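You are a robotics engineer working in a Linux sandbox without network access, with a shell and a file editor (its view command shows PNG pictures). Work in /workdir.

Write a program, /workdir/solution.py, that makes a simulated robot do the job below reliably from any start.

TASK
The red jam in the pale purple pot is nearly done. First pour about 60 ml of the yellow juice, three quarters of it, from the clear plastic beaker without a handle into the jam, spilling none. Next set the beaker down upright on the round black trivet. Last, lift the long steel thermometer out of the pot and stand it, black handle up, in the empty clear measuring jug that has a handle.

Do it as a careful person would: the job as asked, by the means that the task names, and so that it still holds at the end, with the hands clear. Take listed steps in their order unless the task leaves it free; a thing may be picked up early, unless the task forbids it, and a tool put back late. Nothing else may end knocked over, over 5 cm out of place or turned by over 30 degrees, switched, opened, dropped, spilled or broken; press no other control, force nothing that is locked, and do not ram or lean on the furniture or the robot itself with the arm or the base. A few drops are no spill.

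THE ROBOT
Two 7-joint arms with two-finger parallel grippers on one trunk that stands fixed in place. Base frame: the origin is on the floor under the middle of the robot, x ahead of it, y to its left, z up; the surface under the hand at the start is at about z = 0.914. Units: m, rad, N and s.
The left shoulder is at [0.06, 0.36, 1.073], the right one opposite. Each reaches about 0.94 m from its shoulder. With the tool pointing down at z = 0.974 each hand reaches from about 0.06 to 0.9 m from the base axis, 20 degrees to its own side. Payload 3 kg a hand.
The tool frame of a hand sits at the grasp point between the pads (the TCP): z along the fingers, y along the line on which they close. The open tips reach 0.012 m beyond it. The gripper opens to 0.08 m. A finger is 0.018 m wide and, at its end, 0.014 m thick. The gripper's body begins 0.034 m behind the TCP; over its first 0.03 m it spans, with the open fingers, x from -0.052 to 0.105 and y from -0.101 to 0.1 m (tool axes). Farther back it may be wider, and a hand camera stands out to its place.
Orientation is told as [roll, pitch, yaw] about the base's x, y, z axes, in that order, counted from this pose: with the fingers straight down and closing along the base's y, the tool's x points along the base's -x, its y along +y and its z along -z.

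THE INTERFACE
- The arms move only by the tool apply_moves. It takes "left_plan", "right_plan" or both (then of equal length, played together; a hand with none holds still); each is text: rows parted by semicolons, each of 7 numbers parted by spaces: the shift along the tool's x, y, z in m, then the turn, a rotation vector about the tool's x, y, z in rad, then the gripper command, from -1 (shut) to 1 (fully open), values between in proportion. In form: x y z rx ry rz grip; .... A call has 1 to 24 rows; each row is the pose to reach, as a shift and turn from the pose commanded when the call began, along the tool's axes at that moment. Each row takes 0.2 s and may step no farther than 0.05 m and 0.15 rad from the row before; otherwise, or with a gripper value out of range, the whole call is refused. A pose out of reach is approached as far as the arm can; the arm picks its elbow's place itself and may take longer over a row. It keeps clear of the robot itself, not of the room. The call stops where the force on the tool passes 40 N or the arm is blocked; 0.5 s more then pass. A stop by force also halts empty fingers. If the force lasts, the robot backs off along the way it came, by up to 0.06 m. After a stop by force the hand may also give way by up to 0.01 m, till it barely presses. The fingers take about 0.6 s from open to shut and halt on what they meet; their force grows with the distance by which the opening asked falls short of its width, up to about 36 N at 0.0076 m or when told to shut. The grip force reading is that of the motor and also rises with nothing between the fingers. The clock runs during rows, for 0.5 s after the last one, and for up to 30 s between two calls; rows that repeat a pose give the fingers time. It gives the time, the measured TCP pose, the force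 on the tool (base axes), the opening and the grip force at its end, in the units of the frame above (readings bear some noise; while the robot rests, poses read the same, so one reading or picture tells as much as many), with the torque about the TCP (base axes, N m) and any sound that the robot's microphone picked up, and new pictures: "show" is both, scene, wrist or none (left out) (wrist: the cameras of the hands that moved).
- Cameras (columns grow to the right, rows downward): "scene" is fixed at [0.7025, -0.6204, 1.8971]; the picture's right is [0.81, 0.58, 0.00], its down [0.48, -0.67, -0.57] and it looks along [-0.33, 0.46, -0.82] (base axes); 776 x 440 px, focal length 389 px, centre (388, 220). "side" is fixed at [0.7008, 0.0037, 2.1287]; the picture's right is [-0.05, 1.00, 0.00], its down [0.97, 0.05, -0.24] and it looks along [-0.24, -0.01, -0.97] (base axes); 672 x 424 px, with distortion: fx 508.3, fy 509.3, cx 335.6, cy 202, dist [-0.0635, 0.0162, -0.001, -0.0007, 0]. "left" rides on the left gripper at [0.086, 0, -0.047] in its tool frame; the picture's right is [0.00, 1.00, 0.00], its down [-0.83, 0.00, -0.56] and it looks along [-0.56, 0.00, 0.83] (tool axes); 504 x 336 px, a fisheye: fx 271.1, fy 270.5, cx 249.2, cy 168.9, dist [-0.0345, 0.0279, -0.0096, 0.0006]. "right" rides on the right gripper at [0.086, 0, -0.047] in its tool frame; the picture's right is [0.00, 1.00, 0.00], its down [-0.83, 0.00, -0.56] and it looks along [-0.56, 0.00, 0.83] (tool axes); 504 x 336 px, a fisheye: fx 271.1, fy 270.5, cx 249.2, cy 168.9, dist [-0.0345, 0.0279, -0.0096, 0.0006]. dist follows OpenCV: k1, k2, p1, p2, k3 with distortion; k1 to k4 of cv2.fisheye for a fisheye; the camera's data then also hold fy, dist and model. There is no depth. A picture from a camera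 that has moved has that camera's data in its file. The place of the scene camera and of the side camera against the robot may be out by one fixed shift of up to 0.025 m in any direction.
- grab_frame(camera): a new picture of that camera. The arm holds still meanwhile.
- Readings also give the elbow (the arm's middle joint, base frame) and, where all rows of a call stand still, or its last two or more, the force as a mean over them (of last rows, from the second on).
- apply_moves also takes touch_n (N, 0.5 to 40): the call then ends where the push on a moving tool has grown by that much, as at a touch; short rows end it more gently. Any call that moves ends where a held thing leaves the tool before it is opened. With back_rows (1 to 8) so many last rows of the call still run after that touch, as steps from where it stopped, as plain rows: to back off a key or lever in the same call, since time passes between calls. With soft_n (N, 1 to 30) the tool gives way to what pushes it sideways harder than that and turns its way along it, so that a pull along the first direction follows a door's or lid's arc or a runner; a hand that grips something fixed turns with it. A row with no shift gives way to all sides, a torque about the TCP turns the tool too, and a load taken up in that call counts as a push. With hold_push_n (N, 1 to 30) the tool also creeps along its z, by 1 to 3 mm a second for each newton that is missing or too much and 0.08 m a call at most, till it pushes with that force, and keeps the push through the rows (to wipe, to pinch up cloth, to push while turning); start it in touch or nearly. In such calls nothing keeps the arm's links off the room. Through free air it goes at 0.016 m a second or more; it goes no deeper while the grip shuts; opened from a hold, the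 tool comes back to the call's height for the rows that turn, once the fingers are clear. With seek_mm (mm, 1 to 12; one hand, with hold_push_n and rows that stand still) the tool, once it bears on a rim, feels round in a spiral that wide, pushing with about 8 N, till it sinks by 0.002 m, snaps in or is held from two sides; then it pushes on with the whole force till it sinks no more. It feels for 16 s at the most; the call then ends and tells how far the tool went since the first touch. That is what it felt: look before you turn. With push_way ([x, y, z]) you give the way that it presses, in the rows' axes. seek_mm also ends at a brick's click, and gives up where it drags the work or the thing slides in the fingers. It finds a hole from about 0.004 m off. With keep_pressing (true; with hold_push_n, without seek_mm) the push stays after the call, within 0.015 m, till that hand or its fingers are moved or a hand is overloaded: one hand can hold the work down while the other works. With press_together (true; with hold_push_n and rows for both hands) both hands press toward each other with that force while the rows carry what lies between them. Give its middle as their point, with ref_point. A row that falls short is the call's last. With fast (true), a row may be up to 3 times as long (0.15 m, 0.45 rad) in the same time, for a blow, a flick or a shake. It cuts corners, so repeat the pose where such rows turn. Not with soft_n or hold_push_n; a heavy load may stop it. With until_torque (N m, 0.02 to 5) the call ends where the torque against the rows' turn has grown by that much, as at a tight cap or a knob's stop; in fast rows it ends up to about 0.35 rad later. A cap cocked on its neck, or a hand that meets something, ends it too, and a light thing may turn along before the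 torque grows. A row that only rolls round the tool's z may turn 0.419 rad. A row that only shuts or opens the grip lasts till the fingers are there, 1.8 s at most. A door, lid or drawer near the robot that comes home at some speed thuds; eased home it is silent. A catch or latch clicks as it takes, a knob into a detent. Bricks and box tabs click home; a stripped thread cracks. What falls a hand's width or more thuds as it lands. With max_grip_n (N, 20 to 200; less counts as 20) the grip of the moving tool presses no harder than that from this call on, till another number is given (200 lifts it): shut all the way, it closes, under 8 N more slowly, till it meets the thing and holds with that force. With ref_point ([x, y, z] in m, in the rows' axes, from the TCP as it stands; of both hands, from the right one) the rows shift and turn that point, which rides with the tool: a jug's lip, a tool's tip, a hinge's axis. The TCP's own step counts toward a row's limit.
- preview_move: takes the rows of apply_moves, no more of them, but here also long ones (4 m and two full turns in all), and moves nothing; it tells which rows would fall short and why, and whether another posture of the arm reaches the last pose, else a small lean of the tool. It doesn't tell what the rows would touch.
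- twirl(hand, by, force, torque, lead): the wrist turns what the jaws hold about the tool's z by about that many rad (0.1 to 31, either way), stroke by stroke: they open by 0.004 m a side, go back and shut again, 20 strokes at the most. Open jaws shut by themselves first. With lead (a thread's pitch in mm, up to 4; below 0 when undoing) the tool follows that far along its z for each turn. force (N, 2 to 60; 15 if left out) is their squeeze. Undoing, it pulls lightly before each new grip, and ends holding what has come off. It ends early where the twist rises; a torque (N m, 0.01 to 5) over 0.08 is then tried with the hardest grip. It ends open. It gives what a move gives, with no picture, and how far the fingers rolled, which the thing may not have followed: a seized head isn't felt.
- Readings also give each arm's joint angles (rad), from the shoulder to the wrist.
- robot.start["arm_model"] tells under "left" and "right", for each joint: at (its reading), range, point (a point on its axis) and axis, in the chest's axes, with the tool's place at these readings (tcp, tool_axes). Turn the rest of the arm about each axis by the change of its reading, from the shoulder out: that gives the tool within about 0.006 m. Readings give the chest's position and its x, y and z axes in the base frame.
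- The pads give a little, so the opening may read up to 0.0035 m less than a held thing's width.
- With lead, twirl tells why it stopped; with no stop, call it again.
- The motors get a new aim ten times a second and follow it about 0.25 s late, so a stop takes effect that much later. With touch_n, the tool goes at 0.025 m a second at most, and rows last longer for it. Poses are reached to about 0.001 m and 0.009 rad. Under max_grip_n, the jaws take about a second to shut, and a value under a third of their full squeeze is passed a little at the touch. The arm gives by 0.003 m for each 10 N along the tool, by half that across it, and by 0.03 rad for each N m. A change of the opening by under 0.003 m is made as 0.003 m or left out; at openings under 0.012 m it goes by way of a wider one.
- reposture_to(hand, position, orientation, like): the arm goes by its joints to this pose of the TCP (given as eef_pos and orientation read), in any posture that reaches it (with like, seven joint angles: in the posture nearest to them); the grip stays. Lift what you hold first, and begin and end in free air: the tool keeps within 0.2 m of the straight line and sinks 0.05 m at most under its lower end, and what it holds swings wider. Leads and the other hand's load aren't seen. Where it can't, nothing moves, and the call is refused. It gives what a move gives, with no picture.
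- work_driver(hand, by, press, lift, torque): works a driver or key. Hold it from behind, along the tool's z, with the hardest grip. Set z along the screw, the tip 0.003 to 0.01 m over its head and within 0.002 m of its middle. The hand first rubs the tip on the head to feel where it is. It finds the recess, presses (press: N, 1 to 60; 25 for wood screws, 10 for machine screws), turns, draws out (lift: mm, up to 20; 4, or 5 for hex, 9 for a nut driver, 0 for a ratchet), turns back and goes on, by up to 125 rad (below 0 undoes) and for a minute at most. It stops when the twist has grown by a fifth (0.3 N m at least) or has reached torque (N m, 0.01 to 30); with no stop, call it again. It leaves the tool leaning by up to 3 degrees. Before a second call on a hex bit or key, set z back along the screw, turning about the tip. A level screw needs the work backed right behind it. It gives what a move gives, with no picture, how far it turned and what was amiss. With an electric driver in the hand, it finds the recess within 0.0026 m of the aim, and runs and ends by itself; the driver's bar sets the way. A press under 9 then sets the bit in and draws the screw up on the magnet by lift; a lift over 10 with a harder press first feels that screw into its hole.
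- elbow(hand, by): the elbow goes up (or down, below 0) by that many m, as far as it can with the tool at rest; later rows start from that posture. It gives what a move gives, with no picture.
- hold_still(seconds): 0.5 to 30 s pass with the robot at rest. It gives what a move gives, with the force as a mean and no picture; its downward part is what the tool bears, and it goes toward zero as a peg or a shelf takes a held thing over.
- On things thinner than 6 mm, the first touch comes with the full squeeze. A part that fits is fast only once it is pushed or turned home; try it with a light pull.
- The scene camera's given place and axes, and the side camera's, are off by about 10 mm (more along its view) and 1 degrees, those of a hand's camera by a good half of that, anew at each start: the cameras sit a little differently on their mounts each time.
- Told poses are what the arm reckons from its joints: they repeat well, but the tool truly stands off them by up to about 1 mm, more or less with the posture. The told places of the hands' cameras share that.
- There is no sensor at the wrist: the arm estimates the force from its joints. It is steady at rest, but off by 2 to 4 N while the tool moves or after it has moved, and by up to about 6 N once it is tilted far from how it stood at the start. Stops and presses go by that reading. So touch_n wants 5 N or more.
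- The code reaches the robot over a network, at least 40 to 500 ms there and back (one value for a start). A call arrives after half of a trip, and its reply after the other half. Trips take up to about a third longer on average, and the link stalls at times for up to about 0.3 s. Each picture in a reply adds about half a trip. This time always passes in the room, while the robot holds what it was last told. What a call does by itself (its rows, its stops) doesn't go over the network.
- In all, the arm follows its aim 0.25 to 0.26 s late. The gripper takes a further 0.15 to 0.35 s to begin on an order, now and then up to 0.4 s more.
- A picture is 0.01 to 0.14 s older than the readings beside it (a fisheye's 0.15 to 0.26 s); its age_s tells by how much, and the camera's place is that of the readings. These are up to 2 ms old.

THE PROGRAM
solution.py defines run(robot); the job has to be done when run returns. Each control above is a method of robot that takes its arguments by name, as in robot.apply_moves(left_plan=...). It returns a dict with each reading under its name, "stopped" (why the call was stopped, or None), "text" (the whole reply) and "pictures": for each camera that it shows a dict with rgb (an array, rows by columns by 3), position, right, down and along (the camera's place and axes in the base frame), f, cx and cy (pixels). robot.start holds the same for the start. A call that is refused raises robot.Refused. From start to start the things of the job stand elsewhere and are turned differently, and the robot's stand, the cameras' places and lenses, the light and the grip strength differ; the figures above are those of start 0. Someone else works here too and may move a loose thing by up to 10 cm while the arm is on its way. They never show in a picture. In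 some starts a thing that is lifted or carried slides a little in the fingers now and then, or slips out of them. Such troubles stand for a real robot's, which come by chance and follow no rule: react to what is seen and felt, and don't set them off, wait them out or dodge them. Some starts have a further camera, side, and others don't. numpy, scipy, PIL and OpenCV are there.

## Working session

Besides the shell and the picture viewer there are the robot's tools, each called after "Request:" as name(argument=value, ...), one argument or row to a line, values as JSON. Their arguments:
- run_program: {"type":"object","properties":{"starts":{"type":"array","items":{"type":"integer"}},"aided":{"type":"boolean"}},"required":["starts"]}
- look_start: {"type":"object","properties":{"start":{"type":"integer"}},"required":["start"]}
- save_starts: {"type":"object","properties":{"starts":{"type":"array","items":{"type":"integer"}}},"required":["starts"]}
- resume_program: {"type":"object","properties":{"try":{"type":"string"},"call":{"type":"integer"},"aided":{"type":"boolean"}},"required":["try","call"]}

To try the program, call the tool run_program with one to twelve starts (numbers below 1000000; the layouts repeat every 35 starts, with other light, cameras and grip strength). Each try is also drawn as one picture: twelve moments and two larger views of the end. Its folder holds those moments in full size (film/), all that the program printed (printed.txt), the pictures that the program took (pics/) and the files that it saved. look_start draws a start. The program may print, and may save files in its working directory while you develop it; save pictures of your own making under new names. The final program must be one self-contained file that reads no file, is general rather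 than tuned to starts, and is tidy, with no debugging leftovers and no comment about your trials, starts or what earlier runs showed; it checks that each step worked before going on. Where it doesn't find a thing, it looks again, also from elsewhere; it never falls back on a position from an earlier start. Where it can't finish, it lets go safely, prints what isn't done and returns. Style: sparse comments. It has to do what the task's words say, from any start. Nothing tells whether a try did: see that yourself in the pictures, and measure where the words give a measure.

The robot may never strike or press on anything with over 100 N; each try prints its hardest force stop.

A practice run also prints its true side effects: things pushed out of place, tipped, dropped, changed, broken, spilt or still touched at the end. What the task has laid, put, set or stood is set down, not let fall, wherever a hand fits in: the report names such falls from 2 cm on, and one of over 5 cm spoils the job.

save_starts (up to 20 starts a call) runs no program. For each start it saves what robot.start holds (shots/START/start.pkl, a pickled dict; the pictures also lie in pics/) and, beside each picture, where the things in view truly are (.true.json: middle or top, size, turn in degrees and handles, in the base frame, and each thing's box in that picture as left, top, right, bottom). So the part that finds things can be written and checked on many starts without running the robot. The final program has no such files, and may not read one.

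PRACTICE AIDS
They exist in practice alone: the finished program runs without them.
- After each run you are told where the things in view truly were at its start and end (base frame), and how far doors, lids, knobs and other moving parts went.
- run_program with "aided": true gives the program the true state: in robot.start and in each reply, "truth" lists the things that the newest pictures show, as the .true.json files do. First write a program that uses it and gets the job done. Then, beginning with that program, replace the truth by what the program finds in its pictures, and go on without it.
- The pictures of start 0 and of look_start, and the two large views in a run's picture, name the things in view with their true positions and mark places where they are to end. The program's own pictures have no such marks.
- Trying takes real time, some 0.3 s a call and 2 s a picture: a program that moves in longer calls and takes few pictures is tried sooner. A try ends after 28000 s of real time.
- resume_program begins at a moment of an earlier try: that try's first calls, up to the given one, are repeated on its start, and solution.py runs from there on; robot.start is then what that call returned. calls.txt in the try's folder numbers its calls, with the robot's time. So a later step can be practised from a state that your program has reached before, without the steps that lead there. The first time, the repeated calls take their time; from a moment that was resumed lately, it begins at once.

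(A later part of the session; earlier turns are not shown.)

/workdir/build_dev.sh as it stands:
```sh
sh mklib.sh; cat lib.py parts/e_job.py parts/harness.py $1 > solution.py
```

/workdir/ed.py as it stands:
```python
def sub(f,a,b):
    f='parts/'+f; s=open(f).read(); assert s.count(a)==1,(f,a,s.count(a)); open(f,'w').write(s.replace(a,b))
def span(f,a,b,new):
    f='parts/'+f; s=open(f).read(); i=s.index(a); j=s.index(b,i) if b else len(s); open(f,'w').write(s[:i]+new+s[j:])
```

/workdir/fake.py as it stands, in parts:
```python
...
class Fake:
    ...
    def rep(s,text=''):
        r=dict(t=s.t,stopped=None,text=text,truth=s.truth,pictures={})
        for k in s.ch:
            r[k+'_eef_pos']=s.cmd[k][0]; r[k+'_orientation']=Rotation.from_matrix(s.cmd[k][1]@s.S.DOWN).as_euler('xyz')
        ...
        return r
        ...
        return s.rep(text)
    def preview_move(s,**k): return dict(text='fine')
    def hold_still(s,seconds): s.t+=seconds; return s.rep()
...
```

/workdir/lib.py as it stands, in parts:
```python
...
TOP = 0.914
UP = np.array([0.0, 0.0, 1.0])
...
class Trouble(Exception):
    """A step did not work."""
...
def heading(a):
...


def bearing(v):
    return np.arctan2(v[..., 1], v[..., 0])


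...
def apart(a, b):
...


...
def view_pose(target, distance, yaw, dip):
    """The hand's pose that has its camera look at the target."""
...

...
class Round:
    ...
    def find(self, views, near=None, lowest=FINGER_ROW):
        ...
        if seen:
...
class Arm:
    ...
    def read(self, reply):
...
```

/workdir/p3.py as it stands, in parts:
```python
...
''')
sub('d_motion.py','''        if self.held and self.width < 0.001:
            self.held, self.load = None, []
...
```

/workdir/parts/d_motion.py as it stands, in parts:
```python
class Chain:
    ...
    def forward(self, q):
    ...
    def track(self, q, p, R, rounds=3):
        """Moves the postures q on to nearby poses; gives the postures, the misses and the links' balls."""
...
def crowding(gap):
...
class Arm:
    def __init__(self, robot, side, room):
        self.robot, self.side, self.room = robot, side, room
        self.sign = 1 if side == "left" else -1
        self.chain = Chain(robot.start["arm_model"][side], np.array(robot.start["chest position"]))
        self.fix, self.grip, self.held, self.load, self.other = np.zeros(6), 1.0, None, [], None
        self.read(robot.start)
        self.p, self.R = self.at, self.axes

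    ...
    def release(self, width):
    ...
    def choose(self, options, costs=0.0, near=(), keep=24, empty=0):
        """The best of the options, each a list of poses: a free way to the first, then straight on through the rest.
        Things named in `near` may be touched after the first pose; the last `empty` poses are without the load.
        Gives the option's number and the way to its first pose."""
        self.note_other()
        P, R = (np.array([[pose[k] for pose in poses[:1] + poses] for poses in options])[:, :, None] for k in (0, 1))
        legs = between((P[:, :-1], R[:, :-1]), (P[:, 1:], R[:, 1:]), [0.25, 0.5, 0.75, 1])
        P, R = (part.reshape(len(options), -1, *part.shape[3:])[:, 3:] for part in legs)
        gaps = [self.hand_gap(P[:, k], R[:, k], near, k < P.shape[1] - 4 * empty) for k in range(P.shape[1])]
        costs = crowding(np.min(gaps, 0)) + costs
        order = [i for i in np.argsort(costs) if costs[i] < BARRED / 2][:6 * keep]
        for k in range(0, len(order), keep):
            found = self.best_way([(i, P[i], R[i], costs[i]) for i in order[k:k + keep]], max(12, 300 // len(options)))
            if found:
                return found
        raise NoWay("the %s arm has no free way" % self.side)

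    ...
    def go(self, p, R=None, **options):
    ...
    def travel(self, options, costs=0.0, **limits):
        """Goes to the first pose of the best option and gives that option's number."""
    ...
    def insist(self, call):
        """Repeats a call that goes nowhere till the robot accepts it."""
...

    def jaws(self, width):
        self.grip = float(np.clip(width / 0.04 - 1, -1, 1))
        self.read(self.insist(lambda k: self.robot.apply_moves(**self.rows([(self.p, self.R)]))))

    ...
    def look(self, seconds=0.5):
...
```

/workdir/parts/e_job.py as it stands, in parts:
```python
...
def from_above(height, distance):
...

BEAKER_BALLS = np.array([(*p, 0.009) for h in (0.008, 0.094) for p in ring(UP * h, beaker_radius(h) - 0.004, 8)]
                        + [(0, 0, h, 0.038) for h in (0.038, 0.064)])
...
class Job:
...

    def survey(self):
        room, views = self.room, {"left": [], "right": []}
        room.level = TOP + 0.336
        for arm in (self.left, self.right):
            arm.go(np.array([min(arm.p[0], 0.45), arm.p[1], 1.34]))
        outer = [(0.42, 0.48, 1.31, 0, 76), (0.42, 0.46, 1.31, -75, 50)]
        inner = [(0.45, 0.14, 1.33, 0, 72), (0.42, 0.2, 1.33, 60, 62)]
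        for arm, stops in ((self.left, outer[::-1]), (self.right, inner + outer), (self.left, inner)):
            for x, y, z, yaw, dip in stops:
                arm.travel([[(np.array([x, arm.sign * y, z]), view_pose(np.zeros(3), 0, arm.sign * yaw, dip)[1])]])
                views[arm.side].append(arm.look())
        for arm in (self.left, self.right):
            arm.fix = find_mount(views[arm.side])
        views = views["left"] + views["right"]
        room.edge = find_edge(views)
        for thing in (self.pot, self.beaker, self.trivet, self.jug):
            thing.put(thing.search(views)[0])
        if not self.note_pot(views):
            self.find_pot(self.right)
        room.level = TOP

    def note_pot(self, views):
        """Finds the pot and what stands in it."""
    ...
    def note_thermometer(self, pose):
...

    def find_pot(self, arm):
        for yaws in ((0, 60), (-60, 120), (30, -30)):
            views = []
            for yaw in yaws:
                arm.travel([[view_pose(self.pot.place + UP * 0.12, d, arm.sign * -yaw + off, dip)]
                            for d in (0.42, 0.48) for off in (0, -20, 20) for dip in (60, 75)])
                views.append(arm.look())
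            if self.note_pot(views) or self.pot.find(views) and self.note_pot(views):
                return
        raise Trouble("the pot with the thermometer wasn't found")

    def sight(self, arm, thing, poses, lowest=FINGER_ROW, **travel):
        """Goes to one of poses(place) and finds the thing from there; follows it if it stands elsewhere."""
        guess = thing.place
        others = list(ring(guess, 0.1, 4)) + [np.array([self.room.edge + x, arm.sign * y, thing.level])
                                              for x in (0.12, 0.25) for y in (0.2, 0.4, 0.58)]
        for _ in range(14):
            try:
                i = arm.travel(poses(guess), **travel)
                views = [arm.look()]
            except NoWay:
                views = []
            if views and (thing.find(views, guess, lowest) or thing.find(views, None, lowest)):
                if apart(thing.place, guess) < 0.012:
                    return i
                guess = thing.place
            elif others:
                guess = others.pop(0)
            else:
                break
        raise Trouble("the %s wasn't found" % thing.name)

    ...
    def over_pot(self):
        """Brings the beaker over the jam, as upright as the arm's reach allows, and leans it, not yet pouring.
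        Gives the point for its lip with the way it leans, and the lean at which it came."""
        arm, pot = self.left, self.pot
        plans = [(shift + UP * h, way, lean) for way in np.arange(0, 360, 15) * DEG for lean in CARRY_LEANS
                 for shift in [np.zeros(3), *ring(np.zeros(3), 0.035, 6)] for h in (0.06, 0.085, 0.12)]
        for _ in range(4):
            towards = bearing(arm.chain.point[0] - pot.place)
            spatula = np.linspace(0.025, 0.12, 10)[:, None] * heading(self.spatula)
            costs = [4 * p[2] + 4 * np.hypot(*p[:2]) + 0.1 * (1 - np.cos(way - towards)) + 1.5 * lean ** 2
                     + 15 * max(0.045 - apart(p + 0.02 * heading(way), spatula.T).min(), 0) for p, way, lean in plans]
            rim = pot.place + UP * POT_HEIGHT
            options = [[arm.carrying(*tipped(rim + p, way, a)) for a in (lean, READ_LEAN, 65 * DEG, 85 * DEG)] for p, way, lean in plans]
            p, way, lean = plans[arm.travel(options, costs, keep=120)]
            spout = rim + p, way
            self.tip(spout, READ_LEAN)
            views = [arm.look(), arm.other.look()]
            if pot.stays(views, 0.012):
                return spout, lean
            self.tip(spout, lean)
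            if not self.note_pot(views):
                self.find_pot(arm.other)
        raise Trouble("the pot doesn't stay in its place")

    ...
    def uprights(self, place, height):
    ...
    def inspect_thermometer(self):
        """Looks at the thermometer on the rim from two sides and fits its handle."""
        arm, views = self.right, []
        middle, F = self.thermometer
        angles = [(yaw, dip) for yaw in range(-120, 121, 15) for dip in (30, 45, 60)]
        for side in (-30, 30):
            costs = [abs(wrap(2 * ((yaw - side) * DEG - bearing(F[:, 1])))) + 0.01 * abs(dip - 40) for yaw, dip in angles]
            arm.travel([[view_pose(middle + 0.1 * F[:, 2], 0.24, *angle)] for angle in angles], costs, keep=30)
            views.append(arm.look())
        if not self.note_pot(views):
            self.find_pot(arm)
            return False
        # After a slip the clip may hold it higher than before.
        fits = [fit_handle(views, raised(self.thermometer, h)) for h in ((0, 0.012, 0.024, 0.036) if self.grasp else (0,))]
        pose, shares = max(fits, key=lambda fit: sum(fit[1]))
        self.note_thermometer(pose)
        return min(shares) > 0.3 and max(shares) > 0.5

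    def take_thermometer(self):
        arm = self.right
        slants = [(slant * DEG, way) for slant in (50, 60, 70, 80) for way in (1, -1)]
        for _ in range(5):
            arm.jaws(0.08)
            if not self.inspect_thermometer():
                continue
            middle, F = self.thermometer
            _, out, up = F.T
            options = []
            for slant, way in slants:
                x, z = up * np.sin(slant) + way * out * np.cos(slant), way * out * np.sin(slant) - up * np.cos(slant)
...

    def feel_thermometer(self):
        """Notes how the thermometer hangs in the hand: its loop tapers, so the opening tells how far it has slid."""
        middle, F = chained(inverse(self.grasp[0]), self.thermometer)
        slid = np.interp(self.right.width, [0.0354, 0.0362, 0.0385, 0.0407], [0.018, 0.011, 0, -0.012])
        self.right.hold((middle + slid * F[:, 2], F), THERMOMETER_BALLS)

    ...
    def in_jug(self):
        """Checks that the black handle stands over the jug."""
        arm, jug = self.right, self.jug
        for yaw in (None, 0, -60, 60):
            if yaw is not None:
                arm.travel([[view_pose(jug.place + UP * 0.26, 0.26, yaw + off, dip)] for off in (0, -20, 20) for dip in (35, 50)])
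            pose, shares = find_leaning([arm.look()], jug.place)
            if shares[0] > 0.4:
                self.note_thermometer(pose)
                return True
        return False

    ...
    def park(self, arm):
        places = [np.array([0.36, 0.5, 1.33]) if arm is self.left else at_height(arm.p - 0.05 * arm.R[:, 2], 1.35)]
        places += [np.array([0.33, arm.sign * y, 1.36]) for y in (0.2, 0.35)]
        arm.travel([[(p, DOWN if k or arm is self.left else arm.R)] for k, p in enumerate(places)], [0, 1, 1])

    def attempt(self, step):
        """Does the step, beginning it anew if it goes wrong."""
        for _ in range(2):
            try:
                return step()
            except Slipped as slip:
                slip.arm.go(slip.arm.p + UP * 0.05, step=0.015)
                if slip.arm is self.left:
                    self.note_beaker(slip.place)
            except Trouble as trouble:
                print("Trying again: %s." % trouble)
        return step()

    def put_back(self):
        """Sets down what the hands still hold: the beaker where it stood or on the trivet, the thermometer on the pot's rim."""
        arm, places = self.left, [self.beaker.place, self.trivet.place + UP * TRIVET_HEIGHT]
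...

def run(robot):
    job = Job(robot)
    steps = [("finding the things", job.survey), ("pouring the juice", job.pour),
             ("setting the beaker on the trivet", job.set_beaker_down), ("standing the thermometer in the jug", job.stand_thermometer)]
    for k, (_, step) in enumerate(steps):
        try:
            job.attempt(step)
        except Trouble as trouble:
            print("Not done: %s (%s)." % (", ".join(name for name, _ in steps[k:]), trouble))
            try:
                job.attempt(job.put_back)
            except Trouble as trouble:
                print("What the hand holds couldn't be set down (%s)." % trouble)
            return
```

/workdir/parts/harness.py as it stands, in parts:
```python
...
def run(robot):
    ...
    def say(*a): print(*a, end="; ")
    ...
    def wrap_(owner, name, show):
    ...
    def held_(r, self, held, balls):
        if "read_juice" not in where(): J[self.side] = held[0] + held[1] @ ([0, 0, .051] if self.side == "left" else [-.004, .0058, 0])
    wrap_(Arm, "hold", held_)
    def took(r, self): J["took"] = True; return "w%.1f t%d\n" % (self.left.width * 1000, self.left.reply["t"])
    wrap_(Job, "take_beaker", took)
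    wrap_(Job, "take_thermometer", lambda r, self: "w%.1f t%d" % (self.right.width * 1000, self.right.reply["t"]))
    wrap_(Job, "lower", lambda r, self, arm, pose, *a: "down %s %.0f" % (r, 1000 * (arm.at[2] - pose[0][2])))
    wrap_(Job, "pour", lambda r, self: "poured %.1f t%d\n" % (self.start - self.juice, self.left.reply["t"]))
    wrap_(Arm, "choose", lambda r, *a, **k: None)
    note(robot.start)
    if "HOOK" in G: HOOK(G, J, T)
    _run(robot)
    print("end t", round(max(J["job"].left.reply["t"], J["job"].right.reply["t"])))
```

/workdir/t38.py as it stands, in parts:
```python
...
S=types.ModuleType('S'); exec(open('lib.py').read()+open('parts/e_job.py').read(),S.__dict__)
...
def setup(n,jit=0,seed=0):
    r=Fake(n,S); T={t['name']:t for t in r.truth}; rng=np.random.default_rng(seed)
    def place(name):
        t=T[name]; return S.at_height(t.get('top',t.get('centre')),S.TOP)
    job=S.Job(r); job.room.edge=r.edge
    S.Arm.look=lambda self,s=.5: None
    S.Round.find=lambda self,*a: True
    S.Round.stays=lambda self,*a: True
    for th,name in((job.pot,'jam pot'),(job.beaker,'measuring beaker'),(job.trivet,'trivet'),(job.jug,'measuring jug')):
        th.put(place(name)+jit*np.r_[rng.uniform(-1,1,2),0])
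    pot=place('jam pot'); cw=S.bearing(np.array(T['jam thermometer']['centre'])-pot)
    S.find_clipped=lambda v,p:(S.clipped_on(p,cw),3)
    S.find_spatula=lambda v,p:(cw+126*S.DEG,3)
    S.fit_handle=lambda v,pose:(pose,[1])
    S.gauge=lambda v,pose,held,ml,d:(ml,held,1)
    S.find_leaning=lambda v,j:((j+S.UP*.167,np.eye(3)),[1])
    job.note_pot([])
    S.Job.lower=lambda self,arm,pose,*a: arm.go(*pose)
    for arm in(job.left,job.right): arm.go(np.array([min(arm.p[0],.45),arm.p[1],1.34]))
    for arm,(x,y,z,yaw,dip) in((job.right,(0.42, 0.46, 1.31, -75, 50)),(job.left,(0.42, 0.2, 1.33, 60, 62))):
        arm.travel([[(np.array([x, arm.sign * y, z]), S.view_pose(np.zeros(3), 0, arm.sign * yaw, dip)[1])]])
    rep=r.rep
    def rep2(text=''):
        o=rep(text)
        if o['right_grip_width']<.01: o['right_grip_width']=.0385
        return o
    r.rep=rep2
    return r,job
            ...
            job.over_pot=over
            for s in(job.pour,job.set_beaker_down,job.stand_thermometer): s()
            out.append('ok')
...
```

```bash
cd /workdir; python3 - <<'E'
s=open('t38.py').read()
s=s.replace('''    job=S.Job(r); job.room.edge=r.edge
''','''    if n>=1000:
        rng=np.random.default_rng(n); r.edge=rng.choice([.24,.29,.29,.34,.39]); U=rng.uniform
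        while True:
            po,be,tr,ju=[np.array([r.edge+U(a,b),U(c,d),S.TOP]) for a,b,c,d in((.1,.22,-.19,.01),(.04,.34,.12,.4),(.09,.15,.25,.6),(.05,.19,-.6,-.35))]
            if S.apart(po,be)>.255 and S.apart(be,tr)>.17 and S.apart(tr,po)>.33 and S.apart(ju,po)>.3: break
        b=(71+90*rng.integers(4)+U(-30,30))*S.DEG
        T={'jam pot':dict(centre=po),'measuring beaker':dict(centre=be),'trivet':dict(centre=tr),'measuring jug':dict(centre=ju),'jam thermometer':dict(centre=po+.13*S.heading(b))}
    r.desc='edge %.2f pot %s beaker %s trivet %s jug %s clip %d'%(r.edge,*[np.round(place(k)[:2],2) for k in('jam pot','measuring beaker','trivet','measuring jug')],S.bearing(np.array(T['jam thermometer']['centre'])-place('jam pot'))/S.DEG)
    job=S.Job(r); job.room.edge=r.edge
''').replace("r=Fake(n,S);","r=Fake(n%35,S);").replace("[1:4]]","[1:4],r.desc]")
open('t38.py','w').write(s)
E
sed -i 's/for slant in (50, 60, 70, 80) for way/for slant in (50, 60, 70, 80, 90) for way/' parts/e_job.py
export OMP_NUM_THREADS=1; (python3 t38.py 0 $(seq 1000 1044) > v/a.txt 2>&1 & python3 t38.py 0 $(seq 1045 1089) > v/b.txt 2>&1; wait); cat v/a.txt v/b.txt | grep -c ok; cat v/a.txt v/b.txt | grep -v ok; cat v/a.txt v/b.txt | grep -o "'lean', [0-9]*" | sort | uniq -c
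```

```text
89
1026 ('lean', 10, [-0.018, -0.03, 0.242]) NoWay('the right arm has no free way') ['stand_thermometer', 'stand_in_jug', 'travel'] edge 0.34 pot [ 0.49 -0.09] beaker [0.39 0.17] trivet [0.48 0.43] jug [ 0.4  -0.44] clip 52 10
     88 'lean', 10
      2 'lean', 25
```

```bash
cd /workdir; python3 t39.py 1026 pour set_beaker_down stand_thermometer | tail -9
```

```text
    (10, 6, array([0.109, 0.106, 0.106, 0.102, 0.098]))
    {'n': 180, 'hand': 150, 'reach': 31, 'body': 140, 'hr': 31, 'all': 31, 'bestgap': 0.105, 'minmiss': 0.0}
['stand_thermometer', 'sight']
    (48, 19, array([0.295, 0.259, 0.254, 0.243, 0.243]))
    {'n': 228, 'hand': 228, 'reach': 115, 'body': 167, 'hr': 115, 'all': 115, 'bestgap': 0.207, 'minmiss': 0.0}
['stand_thermometer', 'stand_in_jug']
    (24, 16, array([0.037, 0.037, 0.037, 0.037, 0.037]))
    {'n': 192, 'hand': 192, 'reach': 72, 'body': 36, 'hr': 72, 'all': 0, 'bestgap': -0.028, 'minmiss': 0.0}
the right arm has no free way
```

```bash
cd /workdir; cat > p6.py <<'E'
from ed import *
J='e_job.py'
sub('d_motion.py','''    def jaws(self, width):''','''    def raise_elbow(self):
        self.read(self.insist(lambda k: self.robot.elbow(hand=self.side, by=0.25)))

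    def jaws(self, width):''')
sub('d_motion.py','''        costs = crowding(np.min(gaps, 0)) + costs
''','''        costs = crowding(np.min(gaps, 0)) + costs + self.variety * np.random.random(len(options))
''')
sub('d_motion.py','''        self.fix, self.grip, self.held, self.load, self.other = np.zeros(6), 1.0, None, [], None
''','''        self.fix, self.other, self.variety = np.zeros(6), None, 0.0
        self.grip, self.held, self.load = 1.0, None, []
''')
span(J,'    def survey(self)','''        for arm in (self.left, self.right):
            arm.fix''','''    def look_from(self, arm, x, y, z, yaw, dip):
        arm.travel([[(np.array([x, arm.sign * y, z]), view_pose(np.zeros(3), 0, arm.sign * yaw, dip)[1])]])
        return arm.look()

    def survey(self):
        room, views = self.room, {"left": [], "right": []}
        room.level = TOP + 0.336
        for arm in (self.left, self.right):
            arm.go(np.array([min(arm.p[0], 0.45), arm.p[1], 1.34]))
        outer = [(0.42, 0.48, 1.31, 0, 76), ASIDE]
        inner = [(0.45, 0.14, 1.33, 0, 72), (0.42, 0.2, 1.33, 60, 62)]
        for arm, stops in ((self.left, outer[::-1]), (self.right, inner + outer), (self.left, inner)):
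            views[arm.side] += [self.look_from(arm, *stop) for stop in stops]
''')
sub(J,'''            self.find_pot(self.right)
        room.level''','''            self.find_pot()
        room.level''')
span(J,'    def find_pot(self','    def sight','''    def find_pot(self):
        arm = self.right
        for yaws in ((0, 60), (-60, 120), (30, -30)):
            views = []
            for yaw in yaws:
                arm.travel([[view_pose(self.pot.place + UP * 0.12, d, yaw + off, dip)]
                            for d in (0.42, 0.48) for off in (0, -20, 20) for dip in (60, 75)])
                views.append(arm.look())
            if self.note_pot(views) or self.pot.find(views) and self.note_pot(views):
                self.look_from(arm, *ASIDE)
                return
        raise Trouble("the pot with the thermometer wasn't found")

''')
sub(J,'''                self.find_pot(arm.other)''','''                arm.travel(self.uprights(self.beaker.place, 0.05))
                self.find_pot()''')
sub(J,'self.find_pot(arm)','self.find_pot()')
sub(J,'''BEAKER_BALLS =''','''ASIDE = (0.42, 0.46, 1.31, -75, 50)
BEAKER_BALLS =''')
sub(J,'''for k, p in enumerate(places)], [0, 1, 1])
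''','''for k, p in enumerate(places)], [0, 1, 1])
        if arm is self.left:
            arm.raise_elbow()
''')
sub(J,'''                print("Trying again: %s." % trouble)
''','''                print("Trying again: %s." % trouble)
                for arm in (self.left, self.right):
                    arm.raise_elbow()
                    arm.variety += 0.2
''')
sub(J,'''        arm, jug = self.right, self.jug
        if not arm.held:
            if "standing" in self.room.rods and self.in_jug():
                return self.park(arm)
            self.sight(arm, jug, from_above(0.07, 0.3))
            self.take_thermometer()
''','''        arm, jug = self.right, self.jug
        if arm.held:
            self.clip_back()
        elif "standing" in self.room.rods and self.in_jug():
            return self.park(arm)
        self.sight(arm, jug, from_above(0.07, 0.3))
        self.take_thermometer()
''')
span(J,'''        arm = self.right
        if arm.held:
            grasp, drawn''','''

def run(''','''        if self.right.held:
            self.clip_back()
''')
sub(J,'''    def feel_thermometer(self):''','''    def clip_back(self):
        arm, (grasp, drawn, lifted) = self.right, self.grasp
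        arm.travel([[lifted]])
        arm.go(*drawn, touch_n=10)
        arm.go(*grasp, step=0.003, touch_n=15)
        arm.release(0.08)
        arm.go(arm.p - 0.06 * arm.R[:, 2], step=0.01)
        self.note_thermometer(self.thermometer)

    def feel_thermometer(self):''')
sub('harness.py','''    wrap_(Arm, "choose", lambda r, *a, **k: None)''','''    wrap_(Arm, "choose", lambda r, *a, **k: None)
    elbow = robot.elbow
    def elbow_(hand, by):
        q = getattr(J["job"], hand).joints; r = elbow(hand=hand, by=by)
        say("elbow", np.round(q[:3], 1), np.round(r[hand + "_joint angles"][:3], 1), np.round(np.subtract(r[hand + "_eef_pos"], getattr(J["job"], hand).at) * 1000), r["stopped"]); return r
    robot.elbow = elbow_''')
s=open('fake.py').read()
s=s.replace("    def preview_move","""    def elbow(s,hand,by):
        ch=s.ch[hand]; p,R=s.cmd[hand]; q=s.q[hand]
        for _ in range(60):
            J=ch.forward(q[None])[2][0]; n=np.linalg.svd(J)[2][-1]
            Q,m,b=ch.track(np.array([q,q+.04*n,q-.04*n]),np.tile(p,(3,1)),np.tile(R,(3,1,1)),2)
            k=np.argmax(b[:,2,2]-9*(m>.002))
            if k==0: break
            q=Q[k]
        s.q[hand]=q; return s.rep()
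    def preview_move""")
open('fake.py','w').write(s)
s=open('t38.py').read().replace("job.stand_thermometer): s()","job.stand_thermometer): job.attempt(s)")
open('t38.py','w').write(s)
E
python3 p6.py; sh build_dev.sh; export OMP_NUM_THREADS=1; python3 t38.py 0 27 33 & python3 t38.py 0 1026 1026; wait
```

```text
27 ('lean', 10, [0.0, 0.0, 0.207]) ok 12
Trying again: the right arm has no free way.
1026 ('lean', 10, [-0.018, -0.03, 0.242]) ok 15
33 ('lean', 10, [0.017, 0.03, 0.207]) ok 12
Trying again: the right arm has no free way.
Trying again: the right arm has no free way.
1026 ('lean', 10, [-0.018, -0.03, 0.242]) ok 18
```

Request:
run_program(
  starts=[167,169,170,171,173,174],
  aided=true,
)

```text
start 167: the program ran to its end; ended at 223 s after 129 calls; force stops 0; side effects: none; picture: runs/029_start167/film.png
truly, at the start (base frame, m): measuring beaker middle [0.581, 0.265, 0.965], turned 108.0 degrees; jam pot middle [0.396, -0.02, 0.975], turned -172.0 degrees; trivet top [0.367, 0.58, 0.932], turned -147.0 degrees; jam thermometer middle [0.371, -0.156, 1.08], turned 169.0 degrees; measuring jug top [0.374, -0.539, 0.918], turned -2.0 degrees; skimmer middle [0.942, -0.18, 1.257], turned -175.0 degrees; slotted spoon middle [0.942, -0.28, 1.267], turned 173.0 degrees; thermometer clip middle [0.367, -0.157, 1.024], turned to -7.7 degrees (shut -19.0, open 25.0); strawberry middle [0.64, -0.286, 0.927], turned 46.0 degrees; strawberry middle [0.56, -0.27, 0.929], turned -90.0 degrees; strawberry middle [0.6, -0.32, 0.93], turned -23.0 degrees; turner middle [0.94, -0.38, 1.266], turned 180.0 degrees; dotted spatula middle [0.493, 0.026, 1.015], turned -64.0 degrees; strawberry middle [0.65, -0.355, 0.93], turned 178.0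 degrees; steel mixing bowl middle [0.84, -0.28, 0.976], turned -90.0 degrees; strawberry middle [0.55, -0.365, 0.929], turned 111.0 degrees
truly, at the end (base frame, m): measuring beaker middle [0.365, 0.579, 0.983], turned -42.0 degrees; jam pot middle [0.396, -0.02, 0.975], turned -172.0 degrees; trivet top [0.367, 0.58, 0.932], turned -147.0 degrees; jam thermometer middle [0.379, -0.495, 1.081], turned 179.0 degrees; measuring jug top [0.372, -0.536, 0.918], turned -6.0 degrees; trivet middle [0.367, 0.58, 0.923], turned -147.0 degrees; measuring jug middle [0.387, -0.537, 0.986], turned -6.0 degrees
truly, parts that move: thermometer clip turns from -19 (shut) to 25 (open) degrees: -7.7 at the start, -7.8 to -7.7 on the way, -7.8 at the end; dial turns from 0 (shut) to 355 (open) degrees: 0 at the start, 0 to 0 on the way, 0 at the end; drawer cabinet top drawer slides from 0 (shut) to 400 (open) mm: 0 at the start, 0 to 0 on the way, 0 at the end; front right burner knob turns from 0 (shut) to 165 (open) degrees: 0 at the start, 0 to 0 on the way, 0 at the end; back right burner knob turns from 0 (shut) to 165 (open) degrees: 0 at the start, 0 to 0 on the way, 0 at the end; kitchen scale tare button slides from 0 (shut) to 2 (open) mm: -0 at the start, -0 to -0 on the way, -0 at the end
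p0.48(1); b0.33(1); t0.61(2); j0.34(1); p0.53(1); clip -99 2.9; b0.45(3); b0.31(1); b0.20(2); w3.6 t66
; p0.24(2); in10; ml 75.7 0.83 z-2 s0; ml 75.8 0.76 z-2 s0; ml 76.0 0.77 z-2 s-1; ml 17.1 0.88 z-1 s-3; poured 58.7 t119
; t0.60(2); ml 17.0 0.67 z-1 s-4; down True 2; b0.50(2); t0.74(2); elbow [-0.2 -0.6 -0.2] [-0.2 -0.6 -0.2] [ 0.  0. -0.] None; j0.61(1); p0.44(1); clip -101 2.9; loop [0.7 0.7]; loop [0.6]; w40.5 t187; SLID [-11   0   5]; j0.39(1); down True 1; leaning [0.7] 9/9 (6); end t 223

start 169: the program ran to its end; ended at 200 s after 127 calls; force stops 0; side effects: none; picture: runs/029_start169/film.png
truly, at the start (base frame, m): measuring beaker middle [0.554, 0.273, 0.965], turned -14.0 degrees; jam pot middle [0.508, -0.039, 0.975], turned -21.0 degrees; trivet top [0.44, 0.465, 0.932], turned -62.0 degrees; jam thermometer middle [0.596, 0.068, 1.08], turned -40.0 degrees; measuring jug top [0.479, -0.519, 0.918], turned -122.0 degrees; thermometer clip middle [0.599, 0.067, 1.024], turned to -7.7 degrees (shut -19.0, open 25.0); strawberry middle [0.66, -0.27, 0.929], turned -90.0 degrees; strawberry middle [0.65, -0.365, 0.929], turned 111.0 degrees; strawberry middle [0.7, -0.32, 0.93], turned -23.0 degrees; dotted spatula middle [0.401, -0.032, 1.015], turned 87.0 degrees; strawberry middle [0.74, -0.286, 0.927], turned 46.0 degrees; strawberry middle [0.75, -0.355, 0.93], turned 178.0 degrees; bruised strawberry middle [0.709, -0.407, 0.927], turned -113.0 degrees; measuring jug middle [0.471, -0.532, 0.986], turned -122.0 degrees
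truly, at the end (base frame, m): measuring beaker middle [0.44, 0.465, 0.983], turned -88.0 degrees; jam pot middle [0.508, -0.039, 0.975], turned -21.0 degrees; trivet top [0.44, 0.465, 0.932], turned -62.0 degrees; jam thermometer middle [0.481, -0.472, 1.079], turned -169.0 degrees; measuring jug top [0.479, -0.519, 0.918], turned -122.0 degrees; thermometer clip middle [0.48, -0.492, 1.027], turned to -19.0 degrees (shut -19.0, open 25.0); trivet middle [0.44, 0.465, 0.923], turned -62.0 degrees; dotted spatula middle [0.401, -0.032, 1.015], turned 88.0 degrees; measuring jug middle [0.471, -0.532, 0.986], turned -122.0 degrees
truly, parts that move: thermometer clip turns from -19 (shut) to 25 (open) degrees: -7.7 at the start, -19 to -7.6 on the way, -19 at the end; dial turns from 0 (shut) to 355 (open) degrees: 0 at the start, 0 to 0 on the way, 0 at the end; front right burner knob turns from 0 (shut) to 165 (open) degrees: 0 at the start, 0 to 0 on the way, 0 at the end; kitchen scale tare button slides from 0 (shut) to 2 (open) mm: -0 at the start, -0 to -0 on the way, -0 at the end
p0.55(1); b0.33(1); t0.71(1); j0.35(1); p0.59(1); clip 46 2.1; b0.39(2); b0.36(1); b0.24(3); w4.1 t56
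; p0.26(3); in10; ml 81.0 0.80 z2 s-2; ml 20.5 0.71 z1 s-2; poured 60.6 t97
; t0.56(1); ml 20.4 0.64 z0 s-2; down True 1; b0.46(2); t0.70(1); elbow [ 0.  -0.7 -0.3] [-0.2 -0.6 -0.1] [ 0. -0.  0.] None; j0.68(1); p0.36(2); clip 50 2.5; loop [0.7 0.9]; loop [0.7]; w40.0 t162; SLID [-8  0  5]; j0.43(2); down True -2; leaning [0.6] 17/16 (6); end t 200

start 170: the program ran to its end; ended at 253 s after 130 calls; force stops 0; side effects: none; picture: runs/029_start170/film.png
truly, at the start (base frame, m): measuring beaker middle [0.508, 0.195, 0.965], turned -153.0 degrees; jam pot middle [0.447, -0.088, 0.975], turned 94.0 degrees; trivet top [0.451, 0.524, 0.932], turned 40.0 degrees; jam thermometer middle [0.313, -0.054, 1.08], turned 75.0 degrees; measuring jug top [0.42, -0.53, 0.918], turned -179.0 degrees; dotted spatula middle [0.486, -0.188, 1.015], turned -158.0 degrees; thermometer clip middle [0.313, -0.05, 1.024], turned to -7.7 degrees (shut -19.0, open 25.0); strawberry middle [0.66, -0.32, 0.929], turned -90.0 degrees; jar lid middle [0.795, 0.18, 0.994], turned -80.0 degrees; measuring jug middle [0.405, -0.53, 0.986], turned -179.0 degrees; strawberry middle [0.65, -0.415, 0.929], turned 111.0 degrees; strawberry middle [0.7, -0.37, 0.93], turned -23.0 degrees
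truly, at the end (base frame, m): measuring beaker middle [0.452, 0.524, 0.983], turned 11.0 degrees; jam pot middle [0.447, -0.088, 0.975], turned 94.0 degrees; trivet top [0.451, 0.524, 0.932], turned 40.0 degrees; jam thermometer middle [0.426, -0.49, 1.082], turned 180.0 degrees; measuring jug top [0.42, -0.53, 0.918], turned -179.0 degrees; dotted spatula middle [0.486, -0.188, 1.015], turned -157.0 degrees; thermometer clip middle [0.422, -0.502, 1.028], turned to -19.0 degrees (shut -19.0, open 25.0); trivet middle [0.451, 0.524, 0.923], turned 40.0 degrees; measuring jug middle [0.405, -0.53, 0.986], turned -179.0 degrees
truly, parts that move: thermometer clip turns from -19 (shut) to 25 (open) degrees: -7.7 at the start, -19 to -7.7 on the way, -19 at the end; dial turns from 0 (shut) to 355 (open) degrees: 0 at the start, 0 to 0 on the way, 0 at the end; drawer cabinet top drawer slides from 0 (shut) to 400 (open) mm: 0 at the start, 0 to 0 on the way, 0 at the end; front right burner knob turns from 0 (shut) to 165 (open) degrees: 0 at the start, 0 to 0 on the way, 0 at the end; back right burner knob turns from 0 (shut) to 165 (open) degrees: 0 at the start, 0 to 0 on the way, 0 at the end
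p0.54(1); b0.39(2); t0.63(1); j0.42(1); p0.53(1); clip 163 1.3; b0.36(1); b0.42(1); b0.26(2); w4.3 t71
; p0.27(1); in10; ml 78.7 0.64 z-2 s0; ml 19.3 0.77 z-2 s0; poured 59.4 t130
; t0.52(1); ml 19.2 0.45 z0 s-2; ml 19.2 0.52 z0 s-2; down True 0; b0.45(3); t0.60(2); elbow [-1.5 -0.8  0.6] [-1.  -0.7  0.3] [0. 1. 0.] None; j0.68(0); p0.47(2); clip 164 2.5; loop [0.7 0.8]; loop [0.4]; w38.4 t210; SLID [ 0 -1  2]; j0.50(1); down True 0; leaning [0.6] 9/8 (7); end t 253

start 171: the program ran to its end; ended at 237 s after 138 calls; force stops 0; side effects: none; picture: runs/029_start171/film.png
truly, at the start (base frame, m): measuring beaker middle [0.332, 0.2, 0.965], turned -10.0 degrees; jam pot middle [0.39, -0.064, 0.975], turned 91.0 degrees; trivet top [0.409, 0.525, 0.932], turned 54.0 degrees; jam thermometer middle [0.258, -0.022, 1.08], turned 71.0 degrees; measuring jug top [0.407, -0.599, 0.918], turned -165.0 degrees; dotted spatula middle [0.423, -0.166, 1.015], turned -162.0 degrees; strawberry middle [0.61, -0.32, 0.929], turned -90.0 degrees; strawberry middle [0.69, -0.336, 0.927], turned 46.0 degrees; strawberry middle [0.65, -0.37, 0.93], turned -23.0 degrees; skimmer middle [0.992, -0.23, 1.257], turned -175.0 degrees; jar lid middle [0.745, 0.18, 0.994], turned -80.0 degrees; strawberry middle [0.6, -0.415, 0.929], turned 111.0 degrees; strawberry middle [0.7, -0.405, 0.93], turned 178.0 degrees; slotted spoon middle [0.992, -0.33, 1.267], turned 173.0 degrees; dial middle [0.755, 0.065, 0.962], turned to 0.0 degrees (shut 0.0, open 355.0); sugar bowl middle [0.865, -0.11, 0.952], turned -90.0 degrees
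truly, at the end (base frame, m): measuring beaker middle [0.411, 0.525, 0.983], turned -140.0 degrees; jam pot middle [0.39, -0.064, 0.975], turned 91.0 degrees; trivet top [0.409, 0.525, 0.932], turned 54.0 degrees; jam thermometer middle [0.413, -0.558, 1.082], turned 179.0 degrees; measuring jug top [0.407, -0.599, 0.918], turned -164.0 degrees; trivet middle [0.409, 0.525, 0.923], turned 54.0 degrees; dotted spatula middle [0.423, -0.166, 1.015], turned -161.0 degrees; measuring jug middle [0.393, -0.603, 0.986], turned -164.0 degrees
truly, parts that move: dial turns from 0 (shut) to 355 (open) degrees: 0 at the start, 0 to 0 on the way, 0 at the end; thermometer clip turns from -19 (shut) to 25 (open) degrees: -7.7 at the start, -7.8 to -7.7 on the way, -7.8 at the end; front right burner knob turns from 0 (shut) to 165 (open) degrees: 0 at the start, 0 to 0 on the way, 0 at the end; back right burner knob turns from 0 (shut) to 165 (open) degrees: 0 at the start, 0 to 0 on the way, 0 at the end; kitchen scale tare button slides from 0 (shut) to 2 (open) mm: -0 at the start, -0 to -0 on the way, -0 at the end
p0.54(1); b0.41(1); t0.70(1); j0.30(1); p0.54(1); clip 166 0.6; p0.64(1); clip 158 1.4; b0.42(1); b0.35(3); b0.29(3); w3.4 t78
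; p0.28(1); in10; ml 78.8 0.77 z-3 s-1; ml 16.6 0.74 z-3 s0; poured 62.2 t125
; t0.54(0); ml 16.6 0.56 z-1 s-2; down True 2; b0.41(2); t0.72(1); elbow [-0.1 -0.6 -0.2] [-0.1 -0.6 -0.2] [ 0.  0. -0.] None; j0.72(0); p0.42(1); clip 160 2.3; loop [0.8 0.7]; loop [0.6]; w38.0 t196; j0.50(0); down True 2; leaning [0.6] 10/8 (7); end t 237

start 173: the program ran to its end; ended at 253 s after 133 calls; force stops 0; side effects: none; picture: runs/029_start173/film.png
truly, at the start (base frame, m): measuring beaker middle [0.468, 0.285, 0.965], turned 18.0 degrees; jam pot middle [0.605, -0.028, 0.975], turned 79.0 degrees; trivet top [0.477, 0.507, 0.932], turned -160.0 degrees; jam thermometer middle [0.484, 0.04, 1.08], turned 60.0 degrees; measuring jug top [0.511, -0.473, 0.918], turned 58.0 degrees; thermometer clip middle [0.485, 0.044, 1.024], turned to -7.7 degrees (shut -19.0, open 25.0); dotted spatula middle [0.617, -0.135, 1.015], turned -173.0 degrees; trivet middle [0.477, 0.507, 0.923], turned -160.0 degrees
truly, at the end (base frame, m): measuring beaker middle [0.478, 0.507, 0.983], turned -169.0 degrees; jam pot middle [0.605, -0.028, 0.975], turned 79.0 degrees; trivet top [0.477, 0.507, 0.932], turned -160.0 degrees; jam thermometer middle [0.507, -0.515, 1.081], turned 0.0 degrees; measuring jug top [0.511, -0.473, 0.918], turned 58.0 degrees; thermometer clip middle [0.511, -0.501, 1.028], turned to -19.0 degrees (shut -19.0, open 25.0); measuring jug middle [0.519, -0.461, 0.986], turned 58.0 degrees; trivet middle [0.477, 0.507, 0.923], turned -160.0 degrees
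truly, parts that move: thermometer clip turns from -19 (shut) to 25 (open) degrees: -7.7 at the start, -19 to -7.7 on the way, -19 at the end; drawer cabinet top drawer slides from 0 (shut) to 400 (open) mm: 0 at the start, 0 to 0 on the way, 0 at the end; dial turns from 0 (shut) to 355 (open) degrees: 0 at the start, 0 to 0 on the way, 0 at the end; front right burner knob turns from 0 (shut) to 165 (open) degrees: 0 at the start, 0 to 0 on the way, 0 at the end; back right burner knob turns from 0 (shut) to 165 (open) degrees: 0 at the start, 0 to 0 on the way, 0 at the end; kitchen scale tare button slides from 0 (shut) to 2 (open) mm: -0 at the start, -0 to -0 on the way, -0 at the end
p0.39(1); b0.41(2); t0.66(1); j0.29(1); p0.49(1); clip 141 2.0; b0.44(0); b0.42(1); b0.31(1); w3.4 t70
; p0.29(3); in10; ml 80.0 0.82 z0 s0; ml 20.0 0.80 z0 s0; poured 60.0 t126
; t0.47(0); ml 20.0 0.47 z1 s-1; ml 20.0 0.58 z0 s0; down True 0; b0.35(2); t0.69(1); elbow [-0.7 -0.6  0.2] [-0.7 -0.6  0.2] [-1. -1. -0.] None; j0.68(1); p0.41(0); clip 148 2.1; loop [0.7 0.7]; loop [0.5]; w38.4 t208; j0.56(1); down True 1; leaning [0.3] 12/9 (15); leaning [0.5] 8/9 (12); end t 253

start 174: the program ran to its end; ended at 257 s after 151 calls; force stops 0; side effects: spilled 4 ml, and the words allow no drop; picture: runs/029_start174/film.png
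truly, at the start (base frame, m): measuring beaker middle [0.609, 0.239, 0.965], turned -91.0 degrees; jam pot middle [0.426, -0.052, 0.975], turned 81.0 degrees; trivet top [0.377, 0.398, 0.932], turned 108.0 degrees; jam thermometer middle [0.304, 0.013, 1.08], turned 61.0 degrees; measuring jug top [0.368, -0.369, 0.918], turned -66.0 degrees; dotted spatula middle [0.44, -0.158, 1.015], turned -172.0 degrees; jar lid middle [0.745, 0.18, 0.994], turned -80.0 degrees; open canning jar middle [0.745, 0.28, 0.956], turned -60.0 degrees; capped canning jar middle [0.745, 0.18, 0.956], turned -80.0 degrees; spoon rest middle [0.675, 0.4, 0.928], turned -6.0 degrees; ladle middle [0.845, 0.34, 0.958], turned -87.0 degrees; dial middle [0.755, 0.065, 0.962], turned to 0.0 degrees (shut 0.0, open 355.0); trivet middle [0.377, 0.398, 0.923], turned 108.0 degrees; measuring jug middle [0.374, -0.382, 0.986], turned -66.0 degrees
truly, at the end (base frame, m): measuring beaker middle [0.377, 0.399, 0.983], turned 100.0 degrees; jam pot middle [0.426, -0.052, 0.975], turned 81.0 degrees; trivet top [0.377, 0.398, 0.932], turned 108.0 degrees; jam thermometer middle [0.366, -0.322, 1.065], turned 171.0 degrees; measuring jug top [0.368, -0.369, 0.918], turned -66.0 degrees; thermometer clip middle [0.36, -0.355, 1.021], turned to -19.0 degrees (shut -19.0, open 25.0); measuring jug middle [0.374, -0.382, 0.986], turned -66.0 degrees; trivet middle [0.377, 0.398, 0.923], turned 108.0 degrees; dotted spatula middle [0.44, -0.158, 1.015], turned -171.0 degrees
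truly, parts that move: dial turns from 0 (shut) to 355 (open) degrees: 0 at the start, 0 to 0 on the way, 0 at the end; thermometer clip turns from -19 (shut) to 25 (open) degrees: -7.7 at the start, -19 to -7.7 on the way, -19 at the end; drawer cabinet top drawer slides from 0 (shut) to 400 (open) mm: 0 at the start, 0 to 0 on the way, 0 at the end; front right burner knob turns from 0 (shut) to 165 (open) degrees: 0 at the start, 0 to 0 on the way, 0 at the end; wide cabinet drawer slides from 0 (shut) to 400 (open) mm: 0 at the start, 0 to 0 on the way, 0 at the end
p0.54(1); b0.28(1); t0.65(1); j0.25(0); p0.56(1); clip 151 0.8; p0.61(1); clip 146 1.5; b0.40(2); b0.33(1); b0.27(0); w4.3 t77
; SLID [-3 -1  6]; p0.33(1); in10; ml 74.5 0.83 z4 s-5; ml 74.7 0.71 z4 s-5; ml 74.6 0.74 z4 s-5; ml 16.4 0.64 z5 s-3; poured 58.2 t136
; SLID [3 1 1]; t0.48(1); ml 16.3 0.48 z6 s2; ml 16.3 0.48 z7 s1; ml 16.3 0.44 z7 s1; down True 0; b0.45(2); t0.72(1); elbow [-0.7 -0.6  0.2] [-0.7 -0.6  0.2] [ 0.  0. -0.] None; j0.64(2); p0.39(1); clip 150 2.3; loop [0.8 0.6]; loop [0.4]; w39.2 t209; SLID [ 6  0 13]; j0.33(1); down True -3; leaning [0.2] 13/32 (92); leaning [0.5] 29/32 (8); end t 257
```

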